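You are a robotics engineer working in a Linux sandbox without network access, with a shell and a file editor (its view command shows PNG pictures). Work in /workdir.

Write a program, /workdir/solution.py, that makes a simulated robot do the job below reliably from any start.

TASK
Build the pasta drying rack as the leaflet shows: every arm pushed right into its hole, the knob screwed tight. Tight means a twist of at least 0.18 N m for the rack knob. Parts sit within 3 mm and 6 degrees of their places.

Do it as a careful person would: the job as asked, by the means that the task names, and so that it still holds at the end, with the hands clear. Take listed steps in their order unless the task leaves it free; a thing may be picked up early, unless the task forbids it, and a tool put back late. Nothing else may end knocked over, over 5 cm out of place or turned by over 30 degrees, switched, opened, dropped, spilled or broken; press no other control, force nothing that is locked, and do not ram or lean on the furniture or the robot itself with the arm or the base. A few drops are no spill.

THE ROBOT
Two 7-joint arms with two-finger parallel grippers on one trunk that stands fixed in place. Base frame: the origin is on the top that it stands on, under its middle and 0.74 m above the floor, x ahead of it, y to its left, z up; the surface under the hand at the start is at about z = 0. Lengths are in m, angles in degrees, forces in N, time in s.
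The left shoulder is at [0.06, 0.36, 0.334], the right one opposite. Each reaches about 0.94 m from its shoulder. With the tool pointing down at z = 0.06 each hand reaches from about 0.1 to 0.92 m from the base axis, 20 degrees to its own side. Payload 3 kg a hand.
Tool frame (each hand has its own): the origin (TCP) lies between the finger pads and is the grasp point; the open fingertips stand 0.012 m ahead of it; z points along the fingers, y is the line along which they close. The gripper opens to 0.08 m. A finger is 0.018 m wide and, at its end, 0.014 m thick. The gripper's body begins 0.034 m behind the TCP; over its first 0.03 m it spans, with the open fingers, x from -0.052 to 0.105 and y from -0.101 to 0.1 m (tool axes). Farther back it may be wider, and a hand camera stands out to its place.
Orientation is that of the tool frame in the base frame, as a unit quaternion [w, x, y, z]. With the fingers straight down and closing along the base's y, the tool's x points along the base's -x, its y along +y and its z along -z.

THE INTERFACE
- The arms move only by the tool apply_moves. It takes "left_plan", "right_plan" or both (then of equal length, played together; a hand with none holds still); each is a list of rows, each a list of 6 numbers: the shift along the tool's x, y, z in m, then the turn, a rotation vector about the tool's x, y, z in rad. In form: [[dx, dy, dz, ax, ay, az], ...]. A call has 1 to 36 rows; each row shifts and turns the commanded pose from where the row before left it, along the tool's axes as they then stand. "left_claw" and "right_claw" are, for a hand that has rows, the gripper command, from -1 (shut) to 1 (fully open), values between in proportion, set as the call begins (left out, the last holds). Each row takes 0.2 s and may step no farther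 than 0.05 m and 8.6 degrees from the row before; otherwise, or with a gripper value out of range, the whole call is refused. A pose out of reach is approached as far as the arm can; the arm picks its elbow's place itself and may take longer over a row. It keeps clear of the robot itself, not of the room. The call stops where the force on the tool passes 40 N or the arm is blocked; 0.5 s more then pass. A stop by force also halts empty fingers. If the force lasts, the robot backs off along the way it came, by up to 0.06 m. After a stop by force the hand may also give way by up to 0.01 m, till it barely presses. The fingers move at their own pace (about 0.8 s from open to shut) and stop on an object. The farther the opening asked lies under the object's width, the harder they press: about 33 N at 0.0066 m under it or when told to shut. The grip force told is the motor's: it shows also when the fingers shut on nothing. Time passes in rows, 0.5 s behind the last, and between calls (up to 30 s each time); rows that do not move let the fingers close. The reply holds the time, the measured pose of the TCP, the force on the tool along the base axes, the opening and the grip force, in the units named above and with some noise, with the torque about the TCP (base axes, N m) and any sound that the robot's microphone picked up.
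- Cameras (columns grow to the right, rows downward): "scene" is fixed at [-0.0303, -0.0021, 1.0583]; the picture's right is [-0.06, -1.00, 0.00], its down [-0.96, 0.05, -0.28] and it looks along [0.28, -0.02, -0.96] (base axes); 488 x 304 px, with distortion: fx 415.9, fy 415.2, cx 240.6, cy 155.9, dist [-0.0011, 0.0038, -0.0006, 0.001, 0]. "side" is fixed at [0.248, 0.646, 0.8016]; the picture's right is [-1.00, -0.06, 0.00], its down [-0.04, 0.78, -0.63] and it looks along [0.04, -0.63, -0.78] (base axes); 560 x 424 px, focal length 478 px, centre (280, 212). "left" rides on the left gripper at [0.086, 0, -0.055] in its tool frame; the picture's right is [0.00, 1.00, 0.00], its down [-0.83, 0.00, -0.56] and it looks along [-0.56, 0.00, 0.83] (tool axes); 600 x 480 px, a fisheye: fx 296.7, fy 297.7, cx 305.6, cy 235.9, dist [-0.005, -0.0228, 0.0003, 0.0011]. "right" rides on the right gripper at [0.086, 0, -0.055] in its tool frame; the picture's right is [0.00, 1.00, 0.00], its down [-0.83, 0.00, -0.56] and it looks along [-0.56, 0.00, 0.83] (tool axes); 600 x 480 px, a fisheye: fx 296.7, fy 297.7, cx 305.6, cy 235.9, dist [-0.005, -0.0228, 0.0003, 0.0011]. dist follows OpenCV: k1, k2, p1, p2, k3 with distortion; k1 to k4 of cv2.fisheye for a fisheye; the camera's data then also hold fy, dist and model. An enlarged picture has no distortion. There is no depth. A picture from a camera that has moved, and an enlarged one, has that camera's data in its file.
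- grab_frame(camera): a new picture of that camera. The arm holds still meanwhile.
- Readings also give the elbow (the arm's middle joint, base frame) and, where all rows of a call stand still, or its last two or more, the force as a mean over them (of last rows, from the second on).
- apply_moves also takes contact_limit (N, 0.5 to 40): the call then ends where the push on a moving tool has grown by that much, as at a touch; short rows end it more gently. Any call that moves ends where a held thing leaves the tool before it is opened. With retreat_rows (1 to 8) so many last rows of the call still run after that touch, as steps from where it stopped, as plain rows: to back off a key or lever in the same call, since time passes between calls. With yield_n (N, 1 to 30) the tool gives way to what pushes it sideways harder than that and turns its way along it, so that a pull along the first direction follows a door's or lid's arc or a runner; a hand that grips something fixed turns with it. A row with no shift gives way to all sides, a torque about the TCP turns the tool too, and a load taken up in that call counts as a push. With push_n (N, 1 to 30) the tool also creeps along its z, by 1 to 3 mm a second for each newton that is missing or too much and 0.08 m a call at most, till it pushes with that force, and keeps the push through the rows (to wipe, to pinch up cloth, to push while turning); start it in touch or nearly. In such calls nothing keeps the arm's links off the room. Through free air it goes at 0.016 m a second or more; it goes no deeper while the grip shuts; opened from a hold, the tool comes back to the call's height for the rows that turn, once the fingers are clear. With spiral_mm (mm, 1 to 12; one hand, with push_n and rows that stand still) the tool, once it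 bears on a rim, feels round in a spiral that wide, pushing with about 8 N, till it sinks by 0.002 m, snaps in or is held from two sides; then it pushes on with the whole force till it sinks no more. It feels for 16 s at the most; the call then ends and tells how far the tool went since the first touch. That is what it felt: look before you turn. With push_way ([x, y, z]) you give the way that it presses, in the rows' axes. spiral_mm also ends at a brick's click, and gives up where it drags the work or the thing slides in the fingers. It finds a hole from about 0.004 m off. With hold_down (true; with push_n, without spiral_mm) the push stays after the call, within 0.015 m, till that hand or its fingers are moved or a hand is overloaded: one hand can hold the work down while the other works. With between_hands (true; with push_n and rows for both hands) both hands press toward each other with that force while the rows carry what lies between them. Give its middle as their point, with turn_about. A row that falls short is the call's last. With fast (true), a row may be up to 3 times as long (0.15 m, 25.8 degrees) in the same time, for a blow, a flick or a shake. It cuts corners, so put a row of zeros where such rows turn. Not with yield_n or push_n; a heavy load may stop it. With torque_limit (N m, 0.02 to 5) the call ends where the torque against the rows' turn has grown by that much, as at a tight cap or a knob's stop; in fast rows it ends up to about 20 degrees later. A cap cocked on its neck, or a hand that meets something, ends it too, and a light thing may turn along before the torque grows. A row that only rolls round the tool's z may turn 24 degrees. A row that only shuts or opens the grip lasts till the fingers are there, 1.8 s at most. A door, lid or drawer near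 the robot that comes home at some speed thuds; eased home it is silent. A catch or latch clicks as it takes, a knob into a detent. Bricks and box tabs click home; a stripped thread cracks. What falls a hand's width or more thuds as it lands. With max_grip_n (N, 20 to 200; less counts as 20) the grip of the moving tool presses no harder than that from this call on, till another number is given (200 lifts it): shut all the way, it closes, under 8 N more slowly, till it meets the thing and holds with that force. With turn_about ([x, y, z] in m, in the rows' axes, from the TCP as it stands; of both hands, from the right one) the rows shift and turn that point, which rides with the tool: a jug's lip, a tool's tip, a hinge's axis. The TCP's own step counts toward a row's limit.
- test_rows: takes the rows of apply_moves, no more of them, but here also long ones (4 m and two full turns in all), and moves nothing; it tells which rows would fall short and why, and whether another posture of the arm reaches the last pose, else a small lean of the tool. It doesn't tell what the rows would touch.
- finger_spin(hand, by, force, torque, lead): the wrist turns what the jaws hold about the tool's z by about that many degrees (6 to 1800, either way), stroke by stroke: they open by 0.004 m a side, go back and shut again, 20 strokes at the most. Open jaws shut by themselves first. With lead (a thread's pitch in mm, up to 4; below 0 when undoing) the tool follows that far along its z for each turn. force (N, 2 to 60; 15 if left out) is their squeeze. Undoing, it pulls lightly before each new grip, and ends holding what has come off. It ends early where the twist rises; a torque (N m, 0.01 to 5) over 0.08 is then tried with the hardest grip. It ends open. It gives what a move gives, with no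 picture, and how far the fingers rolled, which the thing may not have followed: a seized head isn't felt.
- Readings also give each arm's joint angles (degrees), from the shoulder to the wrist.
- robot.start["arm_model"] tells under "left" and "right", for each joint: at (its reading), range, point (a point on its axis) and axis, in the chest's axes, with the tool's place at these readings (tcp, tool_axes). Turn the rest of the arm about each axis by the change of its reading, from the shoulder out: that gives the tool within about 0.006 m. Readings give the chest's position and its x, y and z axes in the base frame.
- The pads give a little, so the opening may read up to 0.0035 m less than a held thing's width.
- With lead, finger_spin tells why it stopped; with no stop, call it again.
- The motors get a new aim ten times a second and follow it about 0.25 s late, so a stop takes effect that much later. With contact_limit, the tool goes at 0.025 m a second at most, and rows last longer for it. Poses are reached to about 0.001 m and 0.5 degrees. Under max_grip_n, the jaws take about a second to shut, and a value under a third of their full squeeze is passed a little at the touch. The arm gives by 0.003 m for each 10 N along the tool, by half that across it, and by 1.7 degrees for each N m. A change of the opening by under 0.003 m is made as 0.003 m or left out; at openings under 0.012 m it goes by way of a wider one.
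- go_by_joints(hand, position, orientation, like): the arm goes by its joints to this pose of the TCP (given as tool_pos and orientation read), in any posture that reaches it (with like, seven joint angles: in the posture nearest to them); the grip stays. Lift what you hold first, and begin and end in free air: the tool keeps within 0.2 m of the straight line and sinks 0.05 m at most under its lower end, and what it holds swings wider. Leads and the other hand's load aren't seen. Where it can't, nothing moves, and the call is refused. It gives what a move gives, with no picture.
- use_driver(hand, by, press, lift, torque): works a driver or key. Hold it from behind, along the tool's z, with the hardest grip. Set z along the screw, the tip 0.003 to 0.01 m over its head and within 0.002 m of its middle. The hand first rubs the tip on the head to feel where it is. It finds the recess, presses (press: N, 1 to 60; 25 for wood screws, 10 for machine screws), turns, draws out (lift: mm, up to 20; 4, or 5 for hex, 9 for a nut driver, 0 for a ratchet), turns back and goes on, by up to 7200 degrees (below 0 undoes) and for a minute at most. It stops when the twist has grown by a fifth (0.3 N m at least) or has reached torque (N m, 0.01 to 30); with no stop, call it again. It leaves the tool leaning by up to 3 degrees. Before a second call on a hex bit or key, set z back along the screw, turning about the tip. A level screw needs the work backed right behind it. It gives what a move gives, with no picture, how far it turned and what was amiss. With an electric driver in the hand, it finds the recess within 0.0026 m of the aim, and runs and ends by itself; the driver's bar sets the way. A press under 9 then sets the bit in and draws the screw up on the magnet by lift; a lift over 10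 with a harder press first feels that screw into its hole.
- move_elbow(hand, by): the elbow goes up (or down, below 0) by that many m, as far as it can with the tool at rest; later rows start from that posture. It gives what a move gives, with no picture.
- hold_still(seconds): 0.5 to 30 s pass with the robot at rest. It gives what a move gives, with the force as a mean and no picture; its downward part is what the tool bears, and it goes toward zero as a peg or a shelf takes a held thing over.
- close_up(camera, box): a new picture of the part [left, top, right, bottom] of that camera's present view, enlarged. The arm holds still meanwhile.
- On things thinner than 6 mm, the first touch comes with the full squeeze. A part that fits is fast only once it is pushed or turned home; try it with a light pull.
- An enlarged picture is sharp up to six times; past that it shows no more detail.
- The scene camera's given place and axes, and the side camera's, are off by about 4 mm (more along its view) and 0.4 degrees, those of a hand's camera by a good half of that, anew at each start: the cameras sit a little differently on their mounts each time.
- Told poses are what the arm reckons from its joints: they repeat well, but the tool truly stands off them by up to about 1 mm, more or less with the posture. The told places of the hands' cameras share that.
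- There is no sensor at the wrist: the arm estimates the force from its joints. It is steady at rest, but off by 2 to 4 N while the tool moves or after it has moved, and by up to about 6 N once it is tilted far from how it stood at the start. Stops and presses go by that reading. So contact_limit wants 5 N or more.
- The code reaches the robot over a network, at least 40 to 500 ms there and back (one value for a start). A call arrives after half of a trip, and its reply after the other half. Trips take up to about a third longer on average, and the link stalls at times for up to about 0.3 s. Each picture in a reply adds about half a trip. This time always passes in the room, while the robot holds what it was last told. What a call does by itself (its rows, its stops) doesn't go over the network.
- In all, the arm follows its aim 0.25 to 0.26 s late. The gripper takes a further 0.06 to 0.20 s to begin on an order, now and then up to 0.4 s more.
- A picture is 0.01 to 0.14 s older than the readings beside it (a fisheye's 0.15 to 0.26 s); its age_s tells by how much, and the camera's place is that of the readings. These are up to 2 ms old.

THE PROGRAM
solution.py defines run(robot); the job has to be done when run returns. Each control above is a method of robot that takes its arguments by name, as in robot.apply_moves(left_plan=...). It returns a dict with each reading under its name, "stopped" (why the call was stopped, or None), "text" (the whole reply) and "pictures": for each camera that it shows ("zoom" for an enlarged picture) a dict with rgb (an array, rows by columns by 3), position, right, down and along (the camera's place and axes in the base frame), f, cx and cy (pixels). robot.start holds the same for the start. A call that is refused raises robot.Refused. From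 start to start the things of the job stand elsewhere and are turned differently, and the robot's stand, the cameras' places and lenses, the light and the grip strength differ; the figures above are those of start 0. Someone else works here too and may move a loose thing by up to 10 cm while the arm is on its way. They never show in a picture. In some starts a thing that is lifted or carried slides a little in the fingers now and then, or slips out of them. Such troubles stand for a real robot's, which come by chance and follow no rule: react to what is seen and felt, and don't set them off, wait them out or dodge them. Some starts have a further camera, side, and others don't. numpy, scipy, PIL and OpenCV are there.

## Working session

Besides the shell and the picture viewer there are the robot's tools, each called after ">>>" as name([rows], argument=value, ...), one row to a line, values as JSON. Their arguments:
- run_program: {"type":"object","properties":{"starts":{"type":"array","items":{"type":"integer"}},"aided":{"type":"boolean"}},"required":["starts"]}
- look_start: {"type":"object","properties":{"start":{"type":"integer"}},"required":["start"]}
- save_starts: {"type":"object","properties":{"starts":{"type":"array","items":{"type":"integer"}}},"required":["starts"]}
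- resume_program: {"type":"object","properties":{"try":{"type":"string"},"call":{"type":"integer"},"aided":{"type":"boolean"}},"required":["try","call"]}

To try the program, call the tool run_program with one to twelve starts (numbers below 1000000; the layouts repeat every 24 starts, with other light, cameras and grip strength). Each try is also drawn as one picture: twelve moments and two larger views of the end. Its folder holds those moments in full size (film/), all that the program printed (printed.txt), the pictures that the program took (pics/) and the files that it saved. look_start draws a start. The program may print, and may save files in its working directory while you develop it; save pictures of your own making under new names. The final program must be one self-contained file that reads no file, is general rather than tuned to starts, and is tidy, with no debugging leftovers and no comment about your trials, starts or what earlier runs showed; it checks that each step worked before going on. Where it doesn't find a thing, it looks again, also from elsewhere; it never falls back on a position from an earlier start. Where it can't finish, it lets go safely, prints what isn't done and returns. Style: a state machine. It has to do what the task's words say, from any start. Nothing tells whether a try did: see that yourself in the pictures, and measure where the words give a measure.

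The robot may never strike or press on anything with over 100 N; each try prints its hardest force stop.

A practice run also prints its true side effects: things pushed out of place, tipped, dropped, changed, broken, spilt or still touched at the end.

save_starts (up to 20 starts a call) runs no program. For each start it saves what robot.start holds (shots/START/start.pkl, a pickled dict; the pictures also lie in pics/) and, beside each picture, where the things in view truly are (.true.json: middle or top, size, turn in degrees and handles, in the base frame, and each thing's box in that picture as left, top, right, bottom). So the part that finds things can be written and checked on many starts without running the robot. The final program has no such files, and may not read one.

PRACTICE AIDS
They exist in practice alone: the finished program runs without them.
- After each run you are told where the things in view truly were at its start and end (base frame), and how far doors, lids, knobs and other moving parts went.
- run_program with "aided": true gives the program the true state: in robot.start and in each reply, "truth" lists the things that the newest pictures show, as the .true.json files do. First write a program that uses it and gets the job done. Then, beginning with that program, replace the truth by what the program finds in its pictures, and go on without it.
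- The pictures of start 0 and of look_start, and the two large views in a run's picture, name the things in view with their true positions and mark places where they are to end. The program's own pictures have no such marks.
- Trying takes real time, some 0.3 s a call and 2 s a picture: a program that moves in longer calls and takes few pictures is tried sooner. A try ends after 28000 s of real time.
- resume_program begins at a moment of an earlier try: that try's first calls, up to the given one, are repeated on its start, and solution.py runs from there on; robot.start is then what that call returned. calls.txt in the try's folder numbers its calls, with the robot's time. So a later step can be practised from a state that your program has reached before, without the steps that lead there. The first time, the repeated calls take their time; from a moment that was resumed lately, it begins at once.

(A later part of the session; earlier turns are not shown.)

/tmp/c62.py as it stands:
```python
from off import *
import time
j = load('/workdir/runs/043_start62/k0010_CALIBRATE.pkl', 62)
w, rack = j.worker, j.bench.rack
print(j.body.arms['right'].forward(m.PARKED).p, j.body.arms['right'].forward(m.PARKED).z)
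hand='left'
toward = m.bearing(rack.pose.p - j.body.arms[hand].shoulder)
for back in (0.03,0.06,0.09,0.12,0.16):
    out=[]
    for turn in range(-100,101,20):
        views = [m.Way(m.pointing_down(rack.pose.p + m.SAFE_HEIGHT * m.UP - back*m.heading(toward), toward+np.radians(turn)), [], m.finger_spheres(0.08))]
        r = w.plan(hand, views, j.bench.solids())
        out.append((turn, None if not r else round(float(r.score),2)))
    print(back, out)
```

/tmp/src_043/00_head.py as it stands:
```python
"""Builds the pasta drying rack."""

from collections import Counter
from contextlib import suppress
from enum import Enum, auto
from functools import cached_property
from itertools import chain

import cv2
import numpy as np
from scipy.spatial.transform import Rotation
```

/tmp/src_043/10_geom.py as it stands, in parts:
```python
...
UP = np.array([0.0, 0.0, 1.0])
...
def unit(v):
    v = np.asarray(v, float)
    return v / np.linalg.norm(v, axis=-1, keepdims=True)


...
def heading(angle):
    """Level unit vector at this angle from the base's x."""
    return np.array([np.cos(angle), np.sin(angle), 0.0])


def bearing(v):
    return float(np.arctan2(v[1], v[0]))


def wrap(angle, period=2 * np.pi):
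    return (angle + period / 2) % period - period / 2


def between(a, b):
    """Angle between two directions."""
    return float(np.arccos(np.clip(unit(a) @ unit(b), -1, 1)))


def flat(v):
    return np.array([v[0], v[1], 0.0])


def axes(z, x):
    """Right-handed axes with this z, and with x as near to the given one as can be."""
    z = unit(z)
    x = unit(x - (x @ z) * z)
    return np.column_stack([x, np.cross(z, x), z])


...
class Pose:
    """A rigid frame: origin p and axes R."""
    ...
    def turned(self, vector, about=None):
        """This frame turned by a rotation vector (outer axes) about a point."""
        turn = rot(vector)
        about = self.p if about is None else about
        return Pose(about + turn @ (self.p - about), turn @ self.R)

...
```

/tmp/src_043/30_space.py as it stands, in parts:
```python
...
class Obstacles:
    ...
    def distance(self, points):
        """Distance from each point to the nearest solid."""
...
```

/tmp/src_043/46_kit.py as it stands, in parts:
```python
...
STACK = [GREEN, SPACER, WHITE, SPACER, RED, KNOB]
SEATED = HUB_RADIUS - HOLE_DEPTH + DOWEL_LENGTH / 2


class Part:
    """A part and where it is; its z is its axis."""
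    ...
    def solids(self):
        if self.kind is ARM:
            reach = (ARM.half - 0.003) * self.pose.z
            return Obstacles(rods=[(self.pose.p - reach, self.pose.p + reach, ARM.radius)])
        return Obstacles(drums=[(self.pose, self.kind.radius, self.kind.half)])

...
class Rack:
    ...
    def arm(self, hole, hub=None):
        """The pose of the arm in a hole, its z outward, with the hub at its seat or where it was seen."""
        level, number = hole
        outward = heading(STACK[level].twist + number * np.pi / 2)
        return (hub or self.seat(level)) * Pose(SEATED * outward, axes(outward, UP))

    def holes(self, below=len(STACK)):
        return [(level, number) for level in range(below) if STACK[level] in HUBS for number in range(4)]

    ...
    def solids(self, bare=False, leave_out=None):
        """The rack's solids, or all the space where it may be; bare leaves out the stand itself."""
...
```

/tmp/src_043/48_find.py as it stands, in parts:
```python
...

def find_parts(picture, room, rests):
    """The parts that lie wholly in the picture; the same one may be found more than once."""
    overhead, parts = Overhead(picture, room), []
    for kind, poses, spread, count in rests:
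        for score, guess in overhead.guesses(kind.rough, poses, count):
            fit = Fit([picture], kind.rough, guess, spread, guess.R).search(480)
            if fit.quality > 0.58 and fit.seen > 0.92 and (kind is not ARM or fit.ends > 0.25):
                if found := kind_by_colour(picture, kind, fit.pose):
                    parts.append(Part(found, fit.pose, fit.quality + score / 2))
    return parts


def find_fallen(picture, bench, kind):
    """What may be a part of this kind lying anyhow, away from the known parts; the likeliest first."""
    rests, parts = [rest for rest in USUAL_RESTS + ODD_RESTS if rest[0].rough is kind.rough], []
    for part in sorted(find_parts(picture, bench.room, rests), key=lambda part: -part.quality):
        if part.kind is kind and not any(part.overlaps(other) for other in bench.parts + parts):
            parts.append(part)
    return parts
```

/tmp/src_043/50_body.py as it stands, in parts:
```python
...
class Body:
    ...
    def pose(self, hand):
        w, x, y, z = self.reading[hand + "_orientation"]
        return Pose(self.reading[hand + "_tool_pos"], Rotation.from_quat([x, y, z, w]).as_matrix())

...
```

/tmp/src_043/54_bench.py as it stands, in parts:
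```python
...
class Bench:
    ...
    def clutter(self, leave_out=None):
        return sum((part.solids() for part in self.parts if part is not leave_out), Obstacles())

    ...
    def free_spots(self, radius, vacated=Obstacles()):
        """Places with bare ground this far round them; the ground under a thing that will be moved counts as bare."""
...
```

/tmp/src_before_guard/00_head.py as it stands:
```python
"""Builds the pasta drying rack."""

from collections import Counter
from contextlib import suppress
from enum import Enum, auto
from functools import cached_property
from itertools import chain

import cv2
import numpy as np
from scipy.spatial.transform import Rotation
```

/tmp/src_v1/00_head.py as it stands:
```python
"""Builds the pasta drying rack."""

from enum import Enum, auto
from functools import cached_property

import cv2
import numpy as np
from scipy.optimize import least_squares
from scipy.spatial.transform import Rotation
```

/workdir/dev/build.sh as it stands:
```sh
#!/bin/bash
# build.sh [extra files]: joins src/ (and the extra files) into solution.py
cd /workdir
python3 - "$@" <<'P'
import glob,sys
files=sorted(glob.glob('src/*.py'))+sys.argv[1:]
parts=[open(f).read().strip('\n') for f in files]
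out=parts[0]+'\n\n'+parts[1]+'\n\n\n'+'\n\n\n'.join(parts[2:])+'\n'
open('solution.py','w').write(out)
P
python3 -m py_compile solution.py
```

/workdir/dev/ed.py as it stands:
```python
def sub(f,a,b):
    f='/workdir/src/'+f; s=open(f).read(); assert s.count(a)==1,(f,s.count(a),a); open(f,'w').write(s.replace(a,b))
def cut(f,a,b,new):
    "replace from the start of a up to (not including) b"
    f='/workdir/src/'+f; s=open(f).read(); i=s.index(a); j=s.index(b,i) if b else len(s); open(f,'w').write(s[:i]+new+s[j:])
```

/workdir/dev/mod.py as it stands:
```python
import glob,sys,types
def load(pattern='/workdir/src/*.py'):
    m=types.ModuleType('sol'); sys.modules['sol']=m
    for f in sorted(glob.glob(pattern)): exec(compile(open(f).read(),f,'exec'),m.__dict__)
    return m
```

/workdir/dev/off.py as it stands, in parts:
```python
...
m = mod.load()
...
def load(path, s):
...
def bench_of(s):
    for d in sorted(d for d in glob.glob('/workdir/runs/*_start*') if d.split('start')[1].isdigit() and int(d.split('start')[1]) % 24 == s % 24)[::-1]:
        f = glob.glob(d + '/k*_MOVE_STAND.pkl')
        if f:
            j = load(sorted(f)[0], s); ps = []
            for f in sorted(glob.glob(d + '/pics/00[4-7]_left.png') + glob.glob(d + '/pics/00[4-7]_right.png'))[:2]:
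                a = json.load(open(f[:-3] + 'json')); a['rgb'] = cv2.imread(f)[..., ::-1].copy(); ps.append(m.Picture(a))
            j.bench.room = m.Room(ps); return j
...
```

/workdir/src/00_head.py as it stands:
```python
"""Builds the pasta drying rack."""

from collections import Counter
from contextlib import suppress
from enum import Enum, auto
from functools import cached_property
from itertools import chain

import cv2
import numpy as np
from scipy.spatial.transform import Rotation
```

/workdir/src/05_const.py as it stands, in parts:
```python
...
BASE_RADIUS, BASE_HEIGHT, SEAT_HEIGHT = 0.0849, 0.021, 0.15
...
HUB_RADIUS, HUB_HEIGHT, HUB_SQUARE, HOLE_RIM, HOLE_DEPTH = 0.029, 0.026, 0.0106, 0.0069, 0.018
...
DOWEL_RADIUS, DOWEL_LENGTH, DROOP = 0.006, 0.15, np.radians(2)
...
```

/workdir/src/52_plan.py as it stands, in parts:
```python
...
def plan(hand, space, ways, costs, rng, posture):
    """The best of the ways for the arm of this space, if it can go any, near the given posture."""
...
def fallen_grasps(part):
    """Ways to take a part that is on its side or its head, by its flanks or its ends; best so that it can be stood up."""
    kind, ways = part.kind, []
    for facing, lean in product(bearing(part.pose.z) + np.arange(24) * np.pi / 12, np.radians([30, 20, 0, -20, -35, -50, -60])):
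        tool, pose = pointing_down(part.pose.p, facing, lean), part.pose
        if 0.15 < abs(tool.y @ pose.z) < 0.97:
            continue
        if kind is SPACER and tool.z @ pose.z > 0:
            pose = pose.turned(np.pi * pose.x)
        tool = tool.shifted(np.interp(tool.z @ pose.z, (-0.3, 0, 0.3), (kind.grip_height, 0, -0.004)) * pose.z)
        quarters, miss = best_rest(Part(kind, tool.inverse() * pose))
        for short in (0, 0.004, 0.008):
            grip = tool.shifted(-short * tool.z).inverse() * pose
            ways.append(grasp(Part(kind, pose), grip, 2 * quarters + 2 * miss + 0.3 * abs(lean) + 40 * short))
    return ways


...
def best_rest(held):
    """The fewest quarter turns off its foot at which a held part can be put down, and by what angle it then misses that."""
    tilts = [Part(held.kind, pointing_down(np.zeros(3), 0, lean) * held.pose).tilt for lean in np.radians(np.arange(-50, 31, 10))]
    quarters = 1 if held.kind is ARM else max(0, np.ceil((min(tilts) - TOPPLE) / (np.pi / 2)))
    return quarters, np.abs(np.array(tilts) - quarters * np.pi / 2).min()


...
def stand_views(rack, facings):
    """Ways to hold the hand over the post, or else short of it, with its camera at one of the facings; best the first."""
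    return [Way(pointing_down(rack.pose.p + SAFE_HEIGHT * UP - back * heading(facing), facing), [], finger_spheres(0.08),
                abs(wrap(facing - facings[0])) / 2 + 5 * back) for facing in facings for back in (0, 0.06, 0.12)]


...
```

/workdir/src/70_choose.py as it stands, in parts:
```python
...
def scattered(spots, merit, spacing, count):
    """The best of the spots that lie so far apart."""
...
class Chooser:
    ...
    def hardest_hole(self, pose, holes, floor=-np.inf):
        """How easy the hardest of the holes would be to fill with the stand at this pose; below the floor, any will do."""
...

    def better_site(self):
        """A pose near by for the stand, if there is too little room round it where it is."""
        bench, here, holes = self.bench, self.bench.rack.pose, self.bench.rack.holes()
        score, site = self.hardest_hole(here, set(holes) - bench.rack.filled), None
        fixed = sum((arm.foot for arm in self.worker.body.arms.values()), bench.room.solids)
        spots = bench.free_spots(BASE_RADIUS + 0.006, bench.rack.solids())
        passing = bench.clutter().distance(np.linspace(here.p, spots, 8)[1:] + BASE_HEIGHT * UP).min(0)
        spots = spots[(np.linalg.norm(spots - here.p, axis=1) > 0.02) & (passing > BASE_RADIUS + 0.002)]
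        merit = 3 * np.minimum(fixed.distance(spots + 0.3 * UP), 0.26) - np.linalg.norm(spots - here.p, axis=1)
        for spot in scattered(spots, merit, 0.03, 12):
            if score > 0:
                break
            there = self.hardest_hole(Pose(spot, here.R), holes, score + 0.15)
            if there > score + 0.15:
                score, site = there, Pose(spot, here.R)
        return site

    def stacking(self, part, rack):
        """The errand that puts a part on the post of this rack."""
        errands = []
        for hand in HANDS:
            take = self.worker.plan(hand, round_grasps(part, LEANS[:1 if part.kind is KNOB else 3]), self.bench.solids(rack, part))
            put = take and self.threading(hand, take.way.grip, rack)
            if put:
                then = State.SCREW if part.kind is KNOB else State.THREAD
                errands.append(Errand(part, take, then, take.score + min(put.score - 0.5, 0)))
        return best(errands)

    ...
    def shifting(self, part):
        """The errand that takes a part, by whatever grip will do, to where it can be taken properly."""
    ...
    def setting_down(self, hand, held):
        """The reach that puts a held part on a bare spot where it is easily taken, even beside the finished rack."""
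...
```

```bash
cd /workdir && sed -i 's/^from itertools import chain$/from itertools import chain, product/' src/00_head.py && dev/build.sh && ./py /tmp/c62.py >/dev/null; ls runs/043_start75/k*CHOOSE* | tr '\n' ' ' | sed 's#runs/043_start75/##g'; echo; grep -n "SETBACK\|SET_DOWN" runs/043_start54/log.txt | cut -c1-200;  ls runs/043_start54/k*CHOOSE* | tr '\n' ' ' | sed 's#runs/043_start54/##g'
```

```text
k0008_CHOOSE.pkl k0038_CHOOSE.pkl k0070_CHOOSE.pkl k0088_CHOOSE.pkl k0092_CHOOSE.pkl k0104_CHOOSE.pkl k0113_CHOOSE.pkl k0126_CHOOSE.pkl k0201_CHOOSE.pkl k0210_CHOOSE.pkl k0235_CHOOSE.pkl k0263_CHOOSE.pkl k0291_CHOOSE.pkl k0299_CHOOSE.pkl k0303_CHOOSE.pkl k0334_CHOOSE.pkl k0366_CHOOSE.pkl k0390_CHOOSE.pkl k0415_CHOOSE.pkl k0449_CHOOSE.pkl k0475_CHOOSE.pkl k0502_CHOOSE.pkl k0530_CHOOSE.pkl k0553_CHOOSE.pkl k0566_CHOOSE.pkl k0575_CHOOSE.pkl k0593_CHOOSE.pkl k0618_CHOOSE.pkl k0645_CHOOSE.pkl k0673_CHOOSE.pkl k0708_CHOOSE.pkl k0738_CHOOSE.pkl k0742_CHOOSE.pkl k0749_CHOOSE.pkl k0832_CHOOSE.pkl 
38:  344  118.0 c69 CHOOSE -> PICK spacer [317.1, -298.6, 11.8] left SET_DOWN None score 0.59 q[54.0, 45.0, 17.0, 89.0, -17.0, 47.0, -72.0]
41:  381  139.0 c76 SETBACK pick the spacer is not where it was
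46:  403  145.0 c80 CHOOSE -> PICK spacer [317.1, -301.4, 18.4] left SET_DOWN None score 0.36 q[80.0, 37.0, -10.0, 107.0, -6.0, 22.0, -39.0]
52:  446  164.2 c89 PICK -> SET_DOWN 
56:  492  180.8 c98 SET_DOWN -> CHOOSE 
57:  492  180.8 c98 CHOOSE -> PICK spacer [215.7, -307.1, 19.0] left SET_DOWN None score 0.69 q[37.0, 41.0, 36.0, 114.0, -56.0, 17.0, -24.0]
63:  531  196.9 c108 PICK -> SET_DOWN 
67:  583  215.2 c117 SET_DOWN -> CHOOSE 
78:  659  244.2 c134 SETBACK thread the stand is not where it was
82:  667  244.2 c136 CHOOSE -> SET_DOWN 
86:  696  257.1 c142 SET_DOWN -> CHOOSE 
195: 1380  514.0 c303 SETBACK insert the arm slipped out
294: 2008  757.5 c448 SETBACK pick the arm slipped out
393: 2602  956.2 c574 SETBACK thread the spacer slipped out
404: 2726  993.3 c590 SETBACK choose the next spacer can't be reached
413: 2759 1002.0 c594 SETBACK choose the next spacer can't be reached
422: 2789 1013.6 c598 SETBACK choose the next spacer can't be reached
432: 2846 1033.5 c605 CHOOSE -> PICK spacer [538.0, 69.2, 16.3] left SET_DOWN None score -1.21 q[6.0, 22.0, 21.0, 133.0, -133.0, 10.0, -201.0]
441: 2898 1057.3 c616 PICK -> SET_DOWN 
446: 2966 1080.4 c626 SET_DOWN -> CHOOSE 
k0008_CHOOSE.pkl k0040_CHOOSE.pkl k0069_CHOOSE.pkl k0076_CHOOSE.pkl k0080_CHOOSE.pkl k0098_CHOOSE.pkl k0117_CHOOSE.pkl k0136_CHOOSE.pkl k0142_CHOOSE.pkl k0175_CHOOSE.pkl k0181_CHOOSE.pkl k0202_CHOOSE.pkl k0230_CHOOSE.pkl k0263_CHOOSE.pkl k0292_CHOOSE.pkl k0303_CHOOSE.pkl k0321_CHOOSE.pkl k0325_CHOOSE.pkl k0354_CHOOSE.pkl k0377_CHOOSE.pkl k0406_CHOOSE.pkl k0439_CHOOSE.pkl k0448_CHOOSE.pkl k0470_CHOOSE.pkl k0474_CHOOSE.pkl k0503_CHOOSE.pkl k0531_CHOOSE.pkl k0563_CHOOSE.pkl k0574_CHOOSE.pkl k0590_CHOOSE.pkl k0594_CHOOSE.pkl k0598_CHOOSE.pkl k0605_CHOOSE.pkl k0626_CHOOSE.pkl k0647_CHOOSE.pkl k0672_CHOOSE.pkl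 k0701_CHOOSE.pkl k0730_CHOOSE.pkl k0759_CHOOSE.pkl k0763_CHOOSE.pkl k0794_CHOOSE.pkl k0830_CHOOSE.pkl k0857_CHOOSE.pkl 
```

```bash
cd /workdir && sed -n 393,446p runs/043_start54/log.txt | cut -c1-170; cat > /tmp/f1.py <<'P'
from off import *
import time
for run,s,ks in (('043_start75',75,['0210','0291','0303','0390','0575','0738','0749']),('043_start54',54,['0590','0594','0598','0605'])):
  for k in ks:
    j = load(f'/workdir/runs/{run}/k{k}_CHOOSE.pkl', s); j.worker.snags=[]
    for p in j.bench.parts:
        if p.kind is not m.ARM and p.tilt>m.UPRIGHT:
            t=time.time(); e=j.chooser.shifting(p)
            print(run,k,p.kind.name,p.pose.p.round(3),p.pose.z.round(2),'rack',j.bench.rack.pose.p.round(3),len(j.bench.rack.filled),end=' -> ')
            if e:
                h=m.Part(p.kind,e.reach.way.grip); put=j.chooser.setting_down(e.reach.hand,h)
                print(e.reach.hand,round(e.score,2),'cost',round(e.reach.way.cost,2),'toolz',e.reach.way.goal.z.round(2),'ends' if abs(h.pose.z[1])>.7 else 'flanks',m.best_rest(h),'put',put and round(put.score,2),f'{time.time()-t:.1f}s')
            else: print(None,f'{time.time()-t:.1f}s')
P
./py /tmp/f1.py
```

```text
 2602  956.2 c574 SETBACK thread the spacer slipped out
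 2602  956.2 c574 RECOVER -> CHOOSE 
 2602  956.2 c574 CHOOSE -> SEARCH 
 2613  960.2 c576   at left 0.82 [508.1, 312.3, 369.9] dq 1.0
 2634  968.0 c579   at left 0.77 [429.9, 309.8, 390.0] dq 2.0
 2657  975.9 c582   at left 0.86 [444.2, 464.9, 389.8] dq 0.0
 2683  985.3 c585   at left 0.94 [290.6, 260.1, 389.2] dq 1.0
 2707  993.3 c588   at left 0.90 [479.9, 70.3, 389.5] dq 3.0
 2725  993.3 c590   fit close_look q0.73 s1.00 p[537.4, 69.1, 16.8] d[-1.0, 0.6, -0.1] [-0.8, -1.4, 0.0] yaw167.4 
 2725  993.3 c590   fit close_look q0.73 s1.00 p[537.4, 69.1, 16.8] d[-1.0, -0.6, 0.1] [-0.8, 1.4, -0.0] yaw166.6 
 2725  993.3 c590 SEARCH -> CHOOSE arm(0.392,-0.460,24,q0.00) arm(0.392,0.238,23,q1.33) kno(0.281,-0.536,24,q1.08) arm(0.394,-0.500,22,q1.19) arm(0.397,-0.540,23,q1.07) r
 2726  993.3 c590 SETBACK choose the next spacer can't be reached
 2726  993.3 c590 RECOVER -> CHOOSE 
 2726  993.3 c590 CHOOSE -> SEARCH 
 2735 1002.0 c592   at left 0.87 [502.6, 34.0, 370.1] dq 4.0
 2757 1002.0 c594   fit close_look q0.90 s1.00 p[537.6, 69.0, 17.0] d[0.5, 0.3, 0.2] [-0.5, -0.6, -0.0] yaw179.1 
 2758 1002.0 c594   fit close_look q0.90 s1.00 p[537.6, 69.0, 17.0] d[0.5, -0.3, -0.2] [-0.5, 0.6, 0.0] yaw179.1 
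 2758 1002.0 c594 SEARCH -> CHOOSE arm(0.392,-0.460,24,q0.00) arm(0.392,0.238,23,q1.33) kno(0.281,-0.536,24,q1.08) arm(0.394,-0.500,22,q1.19) arm(0.397,-0.540,23,q1.07) r
 2758 1002.0 c594 CHOOSE -> MOVE_STAND 
 2759 1002.0 c594 MOVE_STAND -> CHOOSE 
 2759 1002.0 c594 SETBACK choose the next spacer can't be reached
 2759 1002.0 c594 RECOVER -> CHOOSE 
 2759 1002.0 c594 CHOOSE -> SEARCH 
 2771 1013.6 c596   at left 0.86 [486.9, 69.3, 370.4] dq 1.0
 2788 1013.6 c598   fit close_look q0.86 s1.00 p[537.7, 68.8, 17.2] d[2.0, 1.4, -0.4] [1.3, 1.8, -0.0] yaw-177.7 
 2788 1013.6 c598   fit close_look q0.85 s1.00 p[537.7, 68.8, 17.2] d[2.0, -1.4, 0.4] [1.3, -1.8, 0.0] yaw-177.7 
 2788 1013.6 c598 SEARCH -> CHOOSE arm(0.392,-0.460,24,q0.00) arm(0.392,0.238,23,q1.33) kno(0.281,-0.536,24,q1.08) arm(0.394,-0.500,22,q1.19) arm(0.397,-0.540,23,q1.07) r
 2788 1013.6 c598 CHOOSE -> MOVE_STAND 
 2789 1013.6 c598 MOVE_STAND -> CHOOSE 
 2789 1013.6 c598 SETBACK choose the next spacer can't be reached
 2789 1013.6 c598 RECOVER -> CHOOSE 
 2789 1013.6 c598 CHOOSE -> SEARCH 
 2800 1024.2 c600   at left 0.77 [502.4, 103.6, 369.3] dq 1.0
 2827 1033.5 c603   at left 0.92 [429.6, 120.3, 389.9] dq 1.0
 2844 1033.5 c605   fit close_look q0.70 s1.00 p[538.0, 69.2, 16.3] d[-0.6, 0.5, -0.3] [0.0, 1.4, -0.0] yaw-170.1 
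 2844 1033.5 c605   fit close_look q0.71 s1.00 p[538.0, 69.2, 16.3] d[-0.6, -0.5, 0.3] [0.0, -1.4, 0.0] yaw-170.3 
 2844 1033.5 c605 SEARCH -> CHOOSE arm(0.392,-0.460,24,q0.00) arm(0.392,0.238,23,q1.33) kno(0.281,-0.536,24,q1.08) arm(0.394,-0.500,22,q1.19) arm(0.397,-0.540,23,q1.07) r
 2844 1033.5 c605 CHOOSE -> MOVE_STAND 
 2845 1033.5 c605 MOVE_STAND -> CHOOSE 
 2846 1033.5 c605 CHOOSE -> PICK spacer [538.0, 69.2, 16.3] left SET_DOWN None score -1.21 q[6.0, 22.0, 21.0, 133.0, -133.0, 10.0, -201.0]
 2868 1048.0 c609   at left -1.21 [485.7, 86.1, 86.6] dq 2.0
 2871 1048.0 c610   fit pick q0.59 s1.00 p[536.3, 68.5, 16.1] d[0.2, 0.7, 1.7] [0.4, -0.3, 0.0] yaw-174.5 
 2882 1049.6 c612 STOP apply_moves stopped in row 12 (left hand): the force on the tool changed by as much as was asked
 2882 1052.8 c612   feel left 4.6 F [3.3, 0.3, -1.7] off [0.6, 0.3, -4.6]
 2885 1053.9 c613   feel left 1.3 F [1.6, -0.9, 1.7] off [-0.5, 0.5, -1.4]
 2888 1055.2 c614   shut 0.0281
 2898 1057.3 c616   fit grip q0.50 s0.94 p[499.1, 84.5, 76.8] d[0.1, 0.2, 0.1] [0.0, -2.3, 0.0] yaw0.3 
 2898 1057.3 c616   fit grip q0.49 s0.94 p[498.8, 84.6, 77.1] d[0.3, 0.1, -0.3] [0.1, -3.8, 0.1] yaw1.4 
 2898 1057.3 c616 PICK -> SET_DOWN 
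 2919 1063.7 c617 REFUSED go_by_joints it found no way there; nothing moved
 2948 1073.5 c622   at left -0.15 [561.5, 350.3, 75.1] dq 0.0
 2959 1074.6 c624 STOP apply_moves stopped in row 9 (left hand): the force on the tool changed by as much as was asked
 2959 1077.2 c624   feel left 8.8 F [-1.2, 0.8, -3.2] off [7.1, -0.2, -5.2]
 2966 1080.4 c626 SET_DOWN -> CHOOSE 
043_start75 0210 knob [ 0.354 -0.145  0.033] [ 0.98 -0.1   0.18] rack [ 0.349  0.073 -0.   ] 0 -> right -0.17 cost 0.76 toolz [-0.34  0.03 -0.94] flanks (0, np.float64(0.1661006747095267)) put 0.1 2.0s
043_start75 0291 knob [ 0.354 -0.145  0.033] [ 0.98 -0.1   0.18] rack [0.349 0.074 0.   ] 2 -> right -0.17 cost 0.76 toolz [-0.34  0.03 -0.94] flanks (0, np.float64(0.1661006747095267)) put 0.09 1.7s
043_start75 0303 knob [ 0.314 -0.036  0.019] [0.56 0.79 0.23] rack [0.349 0.074 0.   ] 2 -> left -3.24 cost 2.54 toolz [ 0.44  0.62 -0.64] flanks (np.float64(1.0), np.float64(0.061274032717212545)) put 0.46 0.4s
043_start75 0390 knob [ 0.314 -0.036  0.019] [0.56 0.79 0.23] rack [0.349 0.072 0.   ] 4 -> left -2.8 cost 2.24 toolz [ 0.33  0.47 -0.82] flanks (np.float64(1.0), np.float64(0.025992429882504053)) put 0.82 0.4s
043_start75 0575 knob [ 0.314 -0.036  0.019] [0.56 0.79 0.23] rack [ 0.348  0.071 -0.   ] 8 -> right -2.59 cost 2.44 toolz [ 0.29  0.41 -0.87] flanks (np.float64(1.0), np.float64(0.061274032717212545)) put 0.83 0.4s
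043_start54 0605 spacer [0.538 0.069 0.016] [-1.   -0.03  0.01] rack [ 0.416 -0.099  0.   ] 8 -> right -1.73 cost 2.19 toolz [ 0.02 -0.57 -0.82] ends (np.float64(1.0), np.float64(0.002150792275406266)) put 0.9 0.5s
```

```bash
cd /workdir && ./py - <<'P'
from ed import *
sub('52_plan.py', '''        if 0.15 < abs(tool.y @ pose.z) < 0.97:
            continue
''', '''        askew = wrap(between(tool.y, pose.z), np.pi / 2)
        if abs(askew) > 0.3:
            continue
        tool = tool.turned(askew * unit(np.cross(tool.y, pose.z) + 1e-9))
''')
P
dev/build.sh; cat > /tmp/f2.py <<'P'
from off import *
import time,sys
rng=np.random.default_rng(1)
def show(j,p,tag):
    t=time.time(); e=j.chooser.shifting(p)
    print(tag,p.kind.name,p.pose.p.round(3),p.pose.z.round(2),'r',round(float(np.linalg.norm(m.flat(p.pose.p-j.bench.rack.pose.p))),3),end=' -> ')
    if e:
        h=m.Part(p.kind,e.reach.way.grip); put=j.chooser.setting_down(e.reach.hand,h)
        print(e.reach.hand,'ease',round(e.score+e.reach.way.cost,2),'toolz',e.reach.way.goal.z.round(2),'ends' if abs(h.pose.z[1])>.7 else 'flanks',np.round(m.best_rest(h),2),'put',put and round(put.score,2),f'{time.time()-t:.1f}s')
    else: print(None,f'{time.time()-t:.1f}s')
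j = load('/workdir/runs/043_start75/k0575_CHOOSE.pkl', 75); j.worker.snags=[]
r=j.bench.rack; r.height=5; r.filled=set(r.holes())
p=[p for p in j.bench.parts if p.kind is m.KNOB][0]; j.bench.parts=[p]
show(j,p,'real')
for k in range(16):
    kind=[m.KNOB,m.SPACER][k%2]; a=rng.uniform(0,6.3); d=rng.choice([0.103,0.11,0.13,0.16]); b=a+np.pi/2+(rng.normal()*0.2 if d<0.12 else rng.uniform(0,6.3))+np.pi*rng.integers(2)
    z=m.heading(b)+0.23*m.UP*(kind is m.KNOB)
    if k>=12: z=-m.UP+0.01
    p=m.Part(kind,m.Pose(r.pose.p+d*m.heading(a)+(0.017 if kind is m.KNOB else 0.015)*m.UP,m.axes(z,m.UP+0.1))); j.bench.parts=[p]
    show(j,p,f'a{np.degrees(a):.0f}')
P
./py /tmp/f2.py
```

```text
real knob [ 0.314 -0.036  0.019] [0.56 0.79 0.23] r 0.113 -> right ease -0.09 toolz [ 0.24  0.44 -0.87] flanks [1.   0.07] put 0.85 0.7s
a185 knob [0.189 0.058 0.017] [-0.82  0.53  0.22] r 0.16 -> None 0.3s
a342 spacer [0.447 0.04  0.015] [0.22 0.98 0.  ] r 0.103 -> None 0.2s
a299 knob [ 0.401 -0.025  0.017] [0.82 0.53 0.22] r 0.11 -> left ease -0.33 toolz [-0.3   0.72 -0.63] ends [1. 0.] put 0.94 0.5s
a10 spacer [0.506 0.099 0.015] [-0.41  0.91  0.  ] r 0.16 -> None 0.2s
a119 knob [0.295 0.168 0.017] [0.89 0.39 0.22] r 0.11 -> None 0.3s
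a164 spacer [0.195 0.116 0.015] [0.77 0.63 0.  ] r 0.16 -> None 0.6s
a73 knob [0.385 0.196 0.017] [0.26 0.94 0.22] r 0.13 -> left ease 0.11 toolz [-0.18 -0.48 -0.86] flanks [0.   0.06] put 0.59 0.5s
a101 spacer [0.327 0.179 0.015] [-0.92 -0.39  0.  ] r 0.11 -> None 0.2s
a347 knob [0.449 0.048 0.017] [-0.25 -0.94  0.22] r 0.103 -> None 0.2s
a100 spacer [0.326 0.199 0.015] [-1. -0.  0.] r 0.13 -> None 0.2s
a186 knob [0.239 0.059 0.017] [-0.11 -0.97  0.22] r 0.11 -> None 0.2s
a280 spacer [ 0.368 -0.037  0.015] [-0.95 -0.31  0.  ] r 0.11 -> None 0.3s
a14 knob [0.474 0.104 0.017] [ 0.01  0.01 -1.  ] r 0.13 -> None 0.6s
a23 spacer [0.45  0.114 0.015] [ 0.01  0.01 -1.  ] r 0.11 -> None 0.4s
a214 knob [ 0.216 -0.018  0.017] [ 0.01  0.01 -1.  ] r 0.16 -> right ease -0.5 toolz [ 0.01  0.5  -0.87] flanks [1.   0.18] put -0.44 2.2s
a184 spacer [0.219 0.063 0.015] [ 0.01  0.01 -1.  ] r 0.13 -> None 0.6s
```

```bash
cd /workdir && ./py - <<'P'
from ed import *
cut('70_choose.py', '    def better_site(self):', '    def stacking(', '''    def better_site(self):
        """A pose near by for the stand, if there is too little room round it where it is, or a part is trapped under it."""
        bench, here, holes = self.bench, self.bench.rack.pose, set(self.bench.rack.holes()) - self.bench.rack.filled
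        score, site = self.hardest_hole(here, holes), None
        fixed = sum((arm.foot for arm in self.worker.body.arms.values()), bench.room.solids)
        spots = bench.free_spots(BASE_RADIUS + 0.006, bench.rack.solids())
        passing = bench.clutter().distance(np.linspace(here.p, spots, 8)[1:] + BASE_HEIGHT * UP).min(0)
        spots = spots[(np.linalg.norm(spots - here.p, axis=1) > 0.02) & (passing > BASE_RADIUS + 0.002)
                      & (fixed.distance(spots + 0.2 * UP) > RACK_RADIUS + 0.015)]
        for part in bench.parts:
            if np.linalg.norm(part.pose.p - here.p) < RACK_RADIUS + 0.04 and not self.shifting(part):
                score, spots = -1.5, spots[np.linalg.norm(spots - part.pose.p, axis=1) > RACK_RADIUS + 0.05]
        merit = 3 * np.minimum(fixed.distance(spots + 0.3 * UP), 0.26) - np.linalg.norm(spots - here.p, axis=1)
        for spot in scattered(spots, merit, 0.03, 12):
            if score > 0:
                break
            there = self.hardest_hole(Pose(spot, here.R), holes, score + 0.15)
            if there > score + 0.15:
                score, site = there, Pose(spot, here.R)
        return site

''')
sub('46_kit.py', 'SEATED = HUB_RADIUS - HOLE_DEPTH + DOWEL_LENGTH / 2\n', 'SEATED = HUB_RADIUS - HOLE_DEPTH + DOWEL_LENGTH / 2\nRACK_RADIUS = SEATED + DOWEL_LENGTH / 2\n')
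sub('48_find.py', '''def find_parts(picture, room, rests):
    """The parts that lie wholly in the picture; the same one may be found more than once."""''', '''def find_parts(picture, room, rests, seen=0.92):
    """The parts of which the picture shows at least that share; the same one may be found more than once."""''')
sub('48_find.py', 'fit.seen > 0.92 and', 'fit.seen > seen and')
sub('48_find.py', 'find_parts(picture, bench.room, rests), key', 'find_parts(picture, bench.room, rests, 0.7), key')
P
dev/build.sh; cat >> /tmp/f2.py <<'P'
P
cat > /tmp/f3.py <<'P'
from off import *
import time,sys
rng=np.random.default_rng(1)
for run,s,k in (('043_start75',75,'0708'),('043_start54',54,'0830'),('043_start48',48,None),('043_start49',49,None),('043_start50',50,None),('043_start55',55,None)):
  f=sorted(glob.glob(f'/workdir/runs/{run}/k*_CHOOSE.pkl'))[-4] if k is None else f'/workdir/runs/{run}/k{k}_CHOOSE.pkl'
  j = load(f, s); j.worker.snags=[]
  r=j.bench.rack; r.height=5; r.filled=set(r.holes()); home=r.pose
  for k in range(5):
    r.pose=home
    kind=m.KNOB; a=rng.uniform(0,6.3); d=rng.choice([0.103,0.11,0.13,0.16]); b=a+np.pi/2+(rng.normal()*0.2 if d<0.12 else rng.uniform(0,6.3))+np.pi*rng.integers(2)
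    z=m.heading(b)+0.23*m.UP*(kind is m.KNOB)
    p=m.Part(kind,m.Pose(r.pose.p+d*m.heading(a)+0.017*m.UP,m.axes(z,m.UP+0.1))); j.bench.parts=[p]
    t=time.time(); e=j.chooser.shifting(p); out=f'{run} a{np.degrees(a):.0f} d{d} first {e and round(e.score+e.reach.way.cost,2)}'
    if not e:
        site=j.chooser.better_site(); out+=f' site {site and (site.p-home.p).round(3)}'
        if site: r.pose=site; e=j.chooser.shifting(p); out+=f' then {e and round(e.score+e.reach.way.cost,2)}'
    print(out, f'{time.time()-t:.1f}s')
P
./py /tmp/f3.py
```

```text
043_start75 a185 d0.16 first None site [ 0.052  0.004 -0.   ] then -0.64 1.4s
043_start75 a342 d0.103 first None site None 0.4s
043_start75 a299 d0.11 first -0.32 0.4s
043_start75 a10 d0.16 first None site None 0.5s
043_start75 a119 d0.11 first None site None 0.7s
043_start54 a164 d0.16 first 0.47 0.4s
043_start54 a73 d0.13 first -0.88 0.3s
043_start54 a101 d0.11 first -0.33 0.3s
043_start54 a347 d0.103 first None site [-0.048  0.205  0.   ] then None 0.6s
043_start54 a100 d0.13 first 0.26 0.3s
043_start48 a186 d0.11 first None site [0.094 0.05  0.   ] then -1.44 1.1s
043_start48 a280 d0.11 first None site [0.286 0.466 0.   ] then 0.91 1.5s
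043_start48 a14 d0.13 first -0.66 0.4s
043_start48 a23 d0.11 first None site None 0.7s
043_start48 a214 d0.16 first None site [0.046 0.034 0.   ] then None 0.8s
043_start49 a184 d0.13 first None site [ 0.078  0.038 -0.   ] then -0.48 0.7s
043_start49 a53 d0.13 first -0.12 0.5s
043_start49 a284 d0.16 first 0.19 0.5s
043_start49 a69 d0.11 first -0.11 0.3s
043_start49 a311 d0.16 first -0.35 0.3s
043_start50 a99 d0.16 first 0.24 0.3s
043_start50 a260 d0.11 first None site [0.191 0.48  0.   ] then 0.72 0.9s
043_start50 a78 d0.13 first 0.19 0.4s
043_start50 a348 d0.16 first None site [ 0.191 -0.464  0.   ] then None 0.5s
043_start50 a323 d0.16 first None site [0.191 0.48  0.   ] then 0.19 0.7s
043_start55 a9 d0.11 first None site [ 0.239 -0.464  0.   ] then 0.72 0.8s
043_start55 a298 d0.11 first -0.24 0.3s
043_start55 a89 d0.13 first None site [ 0.063 -0.08   0.   ] then 0.61 0.8s
043_start55 a300 d0.11 first None site None 0.8s
043_start55 a59 d0.103 first -0.38 0.4s
```

```bash
cd /workdir && ./py - <<'P'
from ed import *
cut('70_choose.py', '        passing = bench.clutter()', '        for part in bench.parts:\n            if np.linalg.norm(part.pose.p - here.p)', '''        paths, span = np.linspace(here.p, spots, 8)[1:], RACK_RADIUS if bench.rack.filled else BASE_RADIUS
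        clear = np.minimum(bench.clutter().distance(paths + BASE_HEIGHT * UP) - BASE_RADIUS, fixed.distance(paths + 0.2 * UP) - span)
        spots = spots[(clear.min(0) > 0.002) & (np.abs(np.linalg.norm(spots - here.p, axis=1) - 0.18) < 0.16)]
''')
P
dev/build.sh; ./py /tmp/f3.py | grep site; cat dev/sim.py; grep -h "MOVE_STAND\|FIND_STAND ->" runs/04[0-3]*/log.txt | wc -l
```

```text
043_start75 a185 d0.16 first None site [ 0.052  0.004 -0.   ] then -0.64 1.4s
043_start75 a342 d0.103 first None site None 0.4s
043_start75 a10 d0.16 first None site None 0.5s
043_start75 a119 d0.11 first None site None 0.7s
043_start54 a347 d0.103 first None site [-0.048  0.205  0.   ] then None 0.5s
043_start48 a186 d0.11 first None site [0.094 0.05  0.   ] then -1.44 1.1s
043_start48 a280 d0.11 first None site None 0.7s
043_start48 a23 d0.11 first None site None 0.7s
043_start48 a214 d0.16 first None site [0.046 0.034 0.   ] then None 0.8s
043_start49 a184 d0.13 first None site [ 0.078  0.038 -0.   ] then -0.48 0.7s
043_start50 a260 d0.11 first None site None 0.4s
043_start50 a348 d0.16 first None site None 0.3s
043_start50 a323 d0.16 first None site None 0.3s
043_start55 a9 d0.11 first None site None 0.3s
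043_start55 a89 d0.13 first None site [ 0.063 -0.08   0.   ] then 0.58 0.7s
043_start55 a300 d0.11 first None site None 0.8s
"""plans a whole build without a robot"""
from off import *
import sys, time
def simulate(s, seed=0, verbose=False):
    j = bench_of(s); w, c, b, body = j.worker, j.chooser, j.bench, j.body; rack = b.rack
    w.rng = np.random.default_rng(seed); T = truth.load(s); notes = []; low = []; t0 = time.time(); stagings = 0
    def go(reach, what):
        if not reach: notes.append('NOREACH ' + what); return False
        low.append((round(float(reach.score), 2), what))
        body.reading[m.other_hand(reach.hand) + '_joint angles'] = np.degrees(m.PARKED)
        riding = m.finger_spheres(0.04)
        if w.held: riding = np.vstack([riding, w.held.spheres()])
        space = m.Space(body.arms[reach.hand], b.solids() + m.HEADROOM, w.other_arm(reach.hand, False), riding)
        here = body.joints(reach.hand)
        if not any(space.route(here, reach.posture, w.rng, g) for g in (0.02, 0.01, 0.004)): notes.append('NOPATH ' + what)
        w.hand = reach.hand; body.reading[reach.hand + '_joint angles'] = np.degrees(reach.posture)
        return True
    site = c.better_site()
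    if site: notes.append(f'stand {rack.pose.p[:2].round(3)}->{site.p[:2].round(3)}'); rack.pose = site
    fails = 0
    while rack.needs() and fails < 3 and stagings < 12:
        e = c.next_errand()
        if not e: fails += 1; notes.append(f'NONE h{rack.height} f{len(rack.filled)}'); continue
        name = f'{e.part.kind.name[:3]}{e.part.pose.p[:2].round(2)}{e.reach.hand[0]}'.replace(' ', ',')
        go(e.reach, 'take ' + name)
        t = min(T, key=lambda t: np.linalg.norm(np.array(t['centre']) - e.part.pose.p))
        b.parts.remove(e.part); w.held = m.Part(e.part.kind, e.reach.way.grip)
        if verbose: print(name, e.then.name, e.hole, round(float(e.reach.score), 2))
        if e.then is m.State.SET_DOWN:
            r = c.setting_down(w.hand, w.held); stagings += 1
            if not go(r, 'set ' + name): break
            p = r.way.goal * w.held.pose; k = w.held.kind
            notes.append(f'stage {name}>{p.p[:2].round(2)}' + (f'tilt{np.degrees(m.Part(k, p).tilt):.0f}' if k is not m.ARM and m.Part(k, p).tilt > 0.1 else ''))
            p = m.Pose(m.flat(p.p) + (k.radius if k is m.ARM else k.half) * m.UP, m.axes(m.flat(p.z), m.UP) if k is m.ARM else None)
            b.parts.append(m.Part(k, p, handy=True))
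        elif e.then is m.State.INSERT:
            if not go(c.insertion(w.hand, e.hole, [(w.held.pose, 0)]), f'ins{e.hole}'): break
            rack.filled.add(e.hole)
        else:
            if not go(c.threading(w.hand, w.held.pose), 'thread ' + name): break
            rack.height += 1
        w.held = None
    print(s, 'OK' if not rack.needs() else 'FAIL', f'{time.time()-t0:.0f}s', '; '.join(notes), '| low', sorted(low)[:3], flush=True)
if __name__ == '__main__':
    seed = int(sys.argv[1])
    for s in sys.argv[2:]: simulate(int(s), seed, len(sys.argv) == 3)
138
```

```bash
cd /workdir && ./py - <<'P'
from ed import *
sub('70_choose.py', '''        spots = spots[(clear.min(0) > 0.002) & (np.abs(np.linalg.norm(spots - here.p, axis=1) - 0.18) < 0.16)]
''', '''        away = np.linalg.norm(spots - here.p, axis=1)
        spots = spots[(clear.min(0) > 0.002) & (away > 0.02) & (away < 0.35)]
''')
P
dev/build.sh; cat > /tmp/c2.py <<'P'
from off import *
for s in range(24):
    j = bench_of(s); w, rack = j.worker, j.bench.rack; j.bench.parts=[]; out=[]
    for hand in m.HANDS:
        toward = m.bearing(rack.pose.p - j.body.arms[hand].shoulder)
        for turn in np.radians([-60,0,60]):
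            r = w.plan(hand, m.stand_views(rack, toward + turn + np.radians([0, -20, 20, -40, 40])), j.bench.solids())
            out.append('None' if not r else f'{r.score:.2f}/{r.way.cost:.2f}')
    print(s, rack.pose.p[:2].round(2), *out, flush=True)
P
./py /tmp/c2.py; (./py dev/sim.py 0 0 1 2 3 4 5 6 7 8 9 10 11 > /tmp/simA.txt 2>&1 &) ; (./py dev/sim.py 0 12 13 14 15 16 17 18 19 20 21 22 23 > /tmp/simB.txt 2>&1 &)
```

```text
0 [ 0.23 -0.04] 0.94/0.00 0.94/0.00 0.93/0.00 0.93/0.00 0.95/0.00 0.94/0.00
1 [0.29 0.02] 0.94/0.00 0.95/0.00 0.93/0.00 0.93/0.00 0.95/0.00 0.94/0.00
2 [ 0.34 -0.16] 0.93/0.00 0.93/0.00 0.92/0.00 0.94/0.00 0.96/0.00 0.95/0.00
3 [0.35 0.07] 0.95/0.00 0.95/0.00 0.94/0.00 0.93/0.00 0.93/0.00 0.94/0.00
4 [ 0.29 -0.13] 0.93/0.00 0.94/0.00 0.92/0.00 0.94/0.00 0.96/0.00 0.95/0.00
5 [ 0.34 -0.05] 0.94/0.00 0.94/0.00 0.93/0.00 0.93/0.00 0.95/0.00 0.95/0.00
6 [ 0.35 -0.13] 0.93/0.00 0.93/0.00 0.92/0.00 0.94/0.00 0.96/0.00 0.95/0.00
7 [ 0.24 -0.11] 0.93/0.00 0.94/0.00 0.92/0.00 0.94/0.00 0.95/0.00 0.95/0.00
8 [ 0.27 -0.13] 0.93/0.00 0.94/0.00 0.92/0.00 0.94/0.00 0.96/0.00 0.95/0.00
9 [ 0.34 -0.04] 0.94/0.00 0.94/0.00 0.93/0.00 0.93/0.00 0.95/0.00 0.95/0.00
10 [ 0.26 -0.  ] 0.94/0.00 0.95/0.00 0.93/0.00 0.93/0.00 0.95/0.00 0.94/0.00
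11 [ 0.24 -0.1 ] 0.94/0.00 0.94/0.00 0.92/0.00 0.94/0.00 0.95/0.00 0.95/0.00
12 [ 0.29 -0.05] 0.94/0.00 0.94/0.00 0.93/0.00 0.94/0.00 0.95/0.00 0.95/0.00
13 [ 0.22 -0.14] 0.93/0.00 0.93/0.00 0.92/0.00 0.90/0.00 0.93/0.00 0.91/0.00
14 [ 0.25 -0.27] 0.62/0.30 0.46/0.47 -1.55/0.95 0.79/0.00 0.77/0.00 0.77/0.00
15 [ 0.25 -0.13] 0.93/0.00 0.94/0.00 0.92/0.00 0.94/0.00 0.96/0.00 0.95/0.00
16 [ 0.29 -0.1 ] 0.94/0.00 0.94/0.00 0.93/0.00 0.94/0.00 0.95/0.00 0.95/0.00
17 [0.28 0.08] 0.95/0.00 0.95/0.00 0.94/0.00 0.93/0.00 0.94/0.00 0.94/0.00
18 [0.22 0.  ] 0.94/0.00 0.94/0.00 0.93/0.00 0.93/0.00 0.94/0.00 0.94/0.00
19 [ 0.29 -0.02] 0.94/0.00 0.94/0.00 0.93/0.00 0.93/0.00 0.95/0.00 0.94/0.00
20 [ 0.31 -0.12] 0.93/0.00 0.94/0.00 0.92/0.00 0.94/0.00 0.96/0.00 0.95/0.00
21 [ 0.31 -0.13] 0.93/0.00 0.94/0.00 0.92/0.00 0.94/0.00 0.96/0.00 0.95/0.00
22 [ 0.22 -0.05] 0.94/0.00 0.94/0.00 0.93/0.00 0.94/0.00 0.95/0.00 0.94/0.00
23 [ 0.23 -0.16] 0.93/0.00 0.93/0.00 0.92/0.00 0.92/0.00 0.90/0.00 0.89/0.00
```

```bash
cd /workdir && sleep 420; cat /tmp/simA.txt /tmp/simB.txt | cut -c1-420
```

```text
0 OK 51s stage gre[0.03,0.1,]r>[ 0.5 -0.5]; stage spa[,0.21,-0.2,]l>[0.5  0.47]; stage red[0.2,,0.24]r>[ 0.42 -0.54]; stage kno[,0.2,,-0.41]r>[ 0.46 -0.44] | low [(-0.68, 'take gre[0.03,0.1,]r'), (-0.54, 'take kno[,0.2,,-0.41]r'), (-0.01, 'take whi[0.2,,0.33]r')]
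1 OK 47s stage spa[,0.31,-0.13]r>[ 0.5  -0.48]; stage red[0.21,0.36]r>[ 0.53 -0.35]; stage kno[,0.25,-0.35]l>[0.5  0.47] | low [(0.09, 'take red[0.21,0.36]r'), (0.13, 'take whi[0.07,0.21]r'), (0.33, 'ins(0, 1)')]
2 OK 67s stand [ 0.342 -0.159]->[ 0.368 -0.145]; stage kno[,0.25,-0.51]r>[ 0.43 -0.61] | low [(-0.58, 'take arm[,0.37,-0.36]r'), (-0.15, 'take arm[,0.38,-0.4,]r'), (0.15, 'take spa[,0.24,-0.38]l')]
3 OK 69s stage whi[0.19,0.4,]l>[0.48 0.52]tilt10; stage red[0.06,0.22]r>[ 0.51 -0.4 ]; stage kno[,0.25,-0.31]l>[0.51 0.41] | low [(-0.62, 'take whi[0.19,0.4,]l'), (-0.52, 'take red[0.06,0.22]r'), (-0.11, 'set whi[0.19,0.4,]l')]
4 OK 74s stand [ 0.295 -0.132]->[ 0.32  -0.097]; stage spa[,0.35,-0.28]r>[ 0.43 -0.61]; stage red[0.11,0.11]r>[ 0.37 -0.64]; stage kno[,0.22,-0.54]r>[ 0.48 -0.59] | low [(-0.17, 'take arm[,0.39,-0.32]l'), (0.13, 'ins(2, 2)'), (0.27, 'take whi[0.08,0.21]r')]
5 OK 59s stage spa[,0.22,-0.23]l>[0.5  0.47]; stage kno[,0.24,-0.41]r>[ 0.48 -0.53] | low [(0.0, 'take kno[,0.24,-0.41]r'), (0.14, 'take spa[,0.26,-0.35]l'), (0.31, 'ins(2, 0)')]
6 OK 50s stage spa[,0.32,-0.3,]l>[0.51 0.36]; stage spa[,0.22,-0.31]l>[0.51 0.31] | low [(-0.15, 'take arm[,0.38,-0.38]l'), (0.2, 'ins(2, 2)'), (0.32, 'take kno[,0.28,-0.54]r')]
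12 OK 72s stage spa[,0.26,-0.17]l>[0.5  0.47]; stage kno[,0.26,-0.41]l>[0.51 0.39] | low [(0.04, 'take kno[,0.26,-0.41]l'), (0.15, 'take red[0.04,0.13]r'), (0.33, 'take spa[,0.24,-0.34]l')]
13 OK 55s stand [ 0.221 -0.141]->[ 0.32  -0.108]; stage spa[,0.22,-0.29]l>[0.51 0.36]; stage spa[,0.22,-0.35]l>[0.51 0.4 ]; stage kno[,0.25,-0.51]r>[ 0.42 -0.64] | low [(-0.11, 'take arm[,0.39,-0.49]r'), (0.0, 'ins(2, 2)'), (0.15, 'take spa[,0.22,-0.29]l')]
14 OK 57s stand [ 0.246 -0.27 ]->[ 0.4   -0.229]; stage arm[,0.4,,-0.47]r>[ 0.58 -0.58] | low [(0.11, 'take arm[,0.4,,-0.47]r'), (0.23, 'take spa[,0.28,-0.51]r'), (0.25, 'take arm[,0.4,,-0.43]r')]
15 OK 60s stand [ 0.252 -0.13 ]->[ 0.288 -0.113]; stage kno[,0.24,-0.54]r>[ 0.5  -0.47] | low [(-0.62, 'take spa[,0.27,-0.37]r'), (-0.09, 'take arm[,0.37,-0.46]r'), (0.21, 'take spa[,0.25,-0.31]l')]
16 OK 65s stand [ 0.293 -0.104]->[ 0.352 -0.108]; stage spa[,0.44,-0.27]r>[ 0.45 -0.59]; stage kno[,0.22,-0.52]r>[ 0.42 -0.64] | low [(0.01, 'take spa[,0.24,-0.42]l'), (0.32, 'take kno[,0.22,-0.52]r'), (0.37, 'ins(4, 2)')]
17 OK 63s stand [0.282 0.077]->[0.304 0.071]; stage red[0.11,0.2,]r>[ 0.51 -0.41]; stage kno[,0.27,-0.33]l>[0.48 0.52] | low [(-0.44, 'take whi[0.25,0.43]l'), (0.16, 'ins(2, 1)'), (0.32, 'ins(0, 2)')]
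18 OK 50s stage whi[0.12,0.17]r>[ 0.5  -0.48]; stage kno[,0.25,-0.38]l>[0.5  0.47] | low [(0.03, 'take whi[0.12,0.17]r'), (0.16, 'ins(0, 2)'), (0.24, 'take kno[,0.25,-0.38]l')]
```

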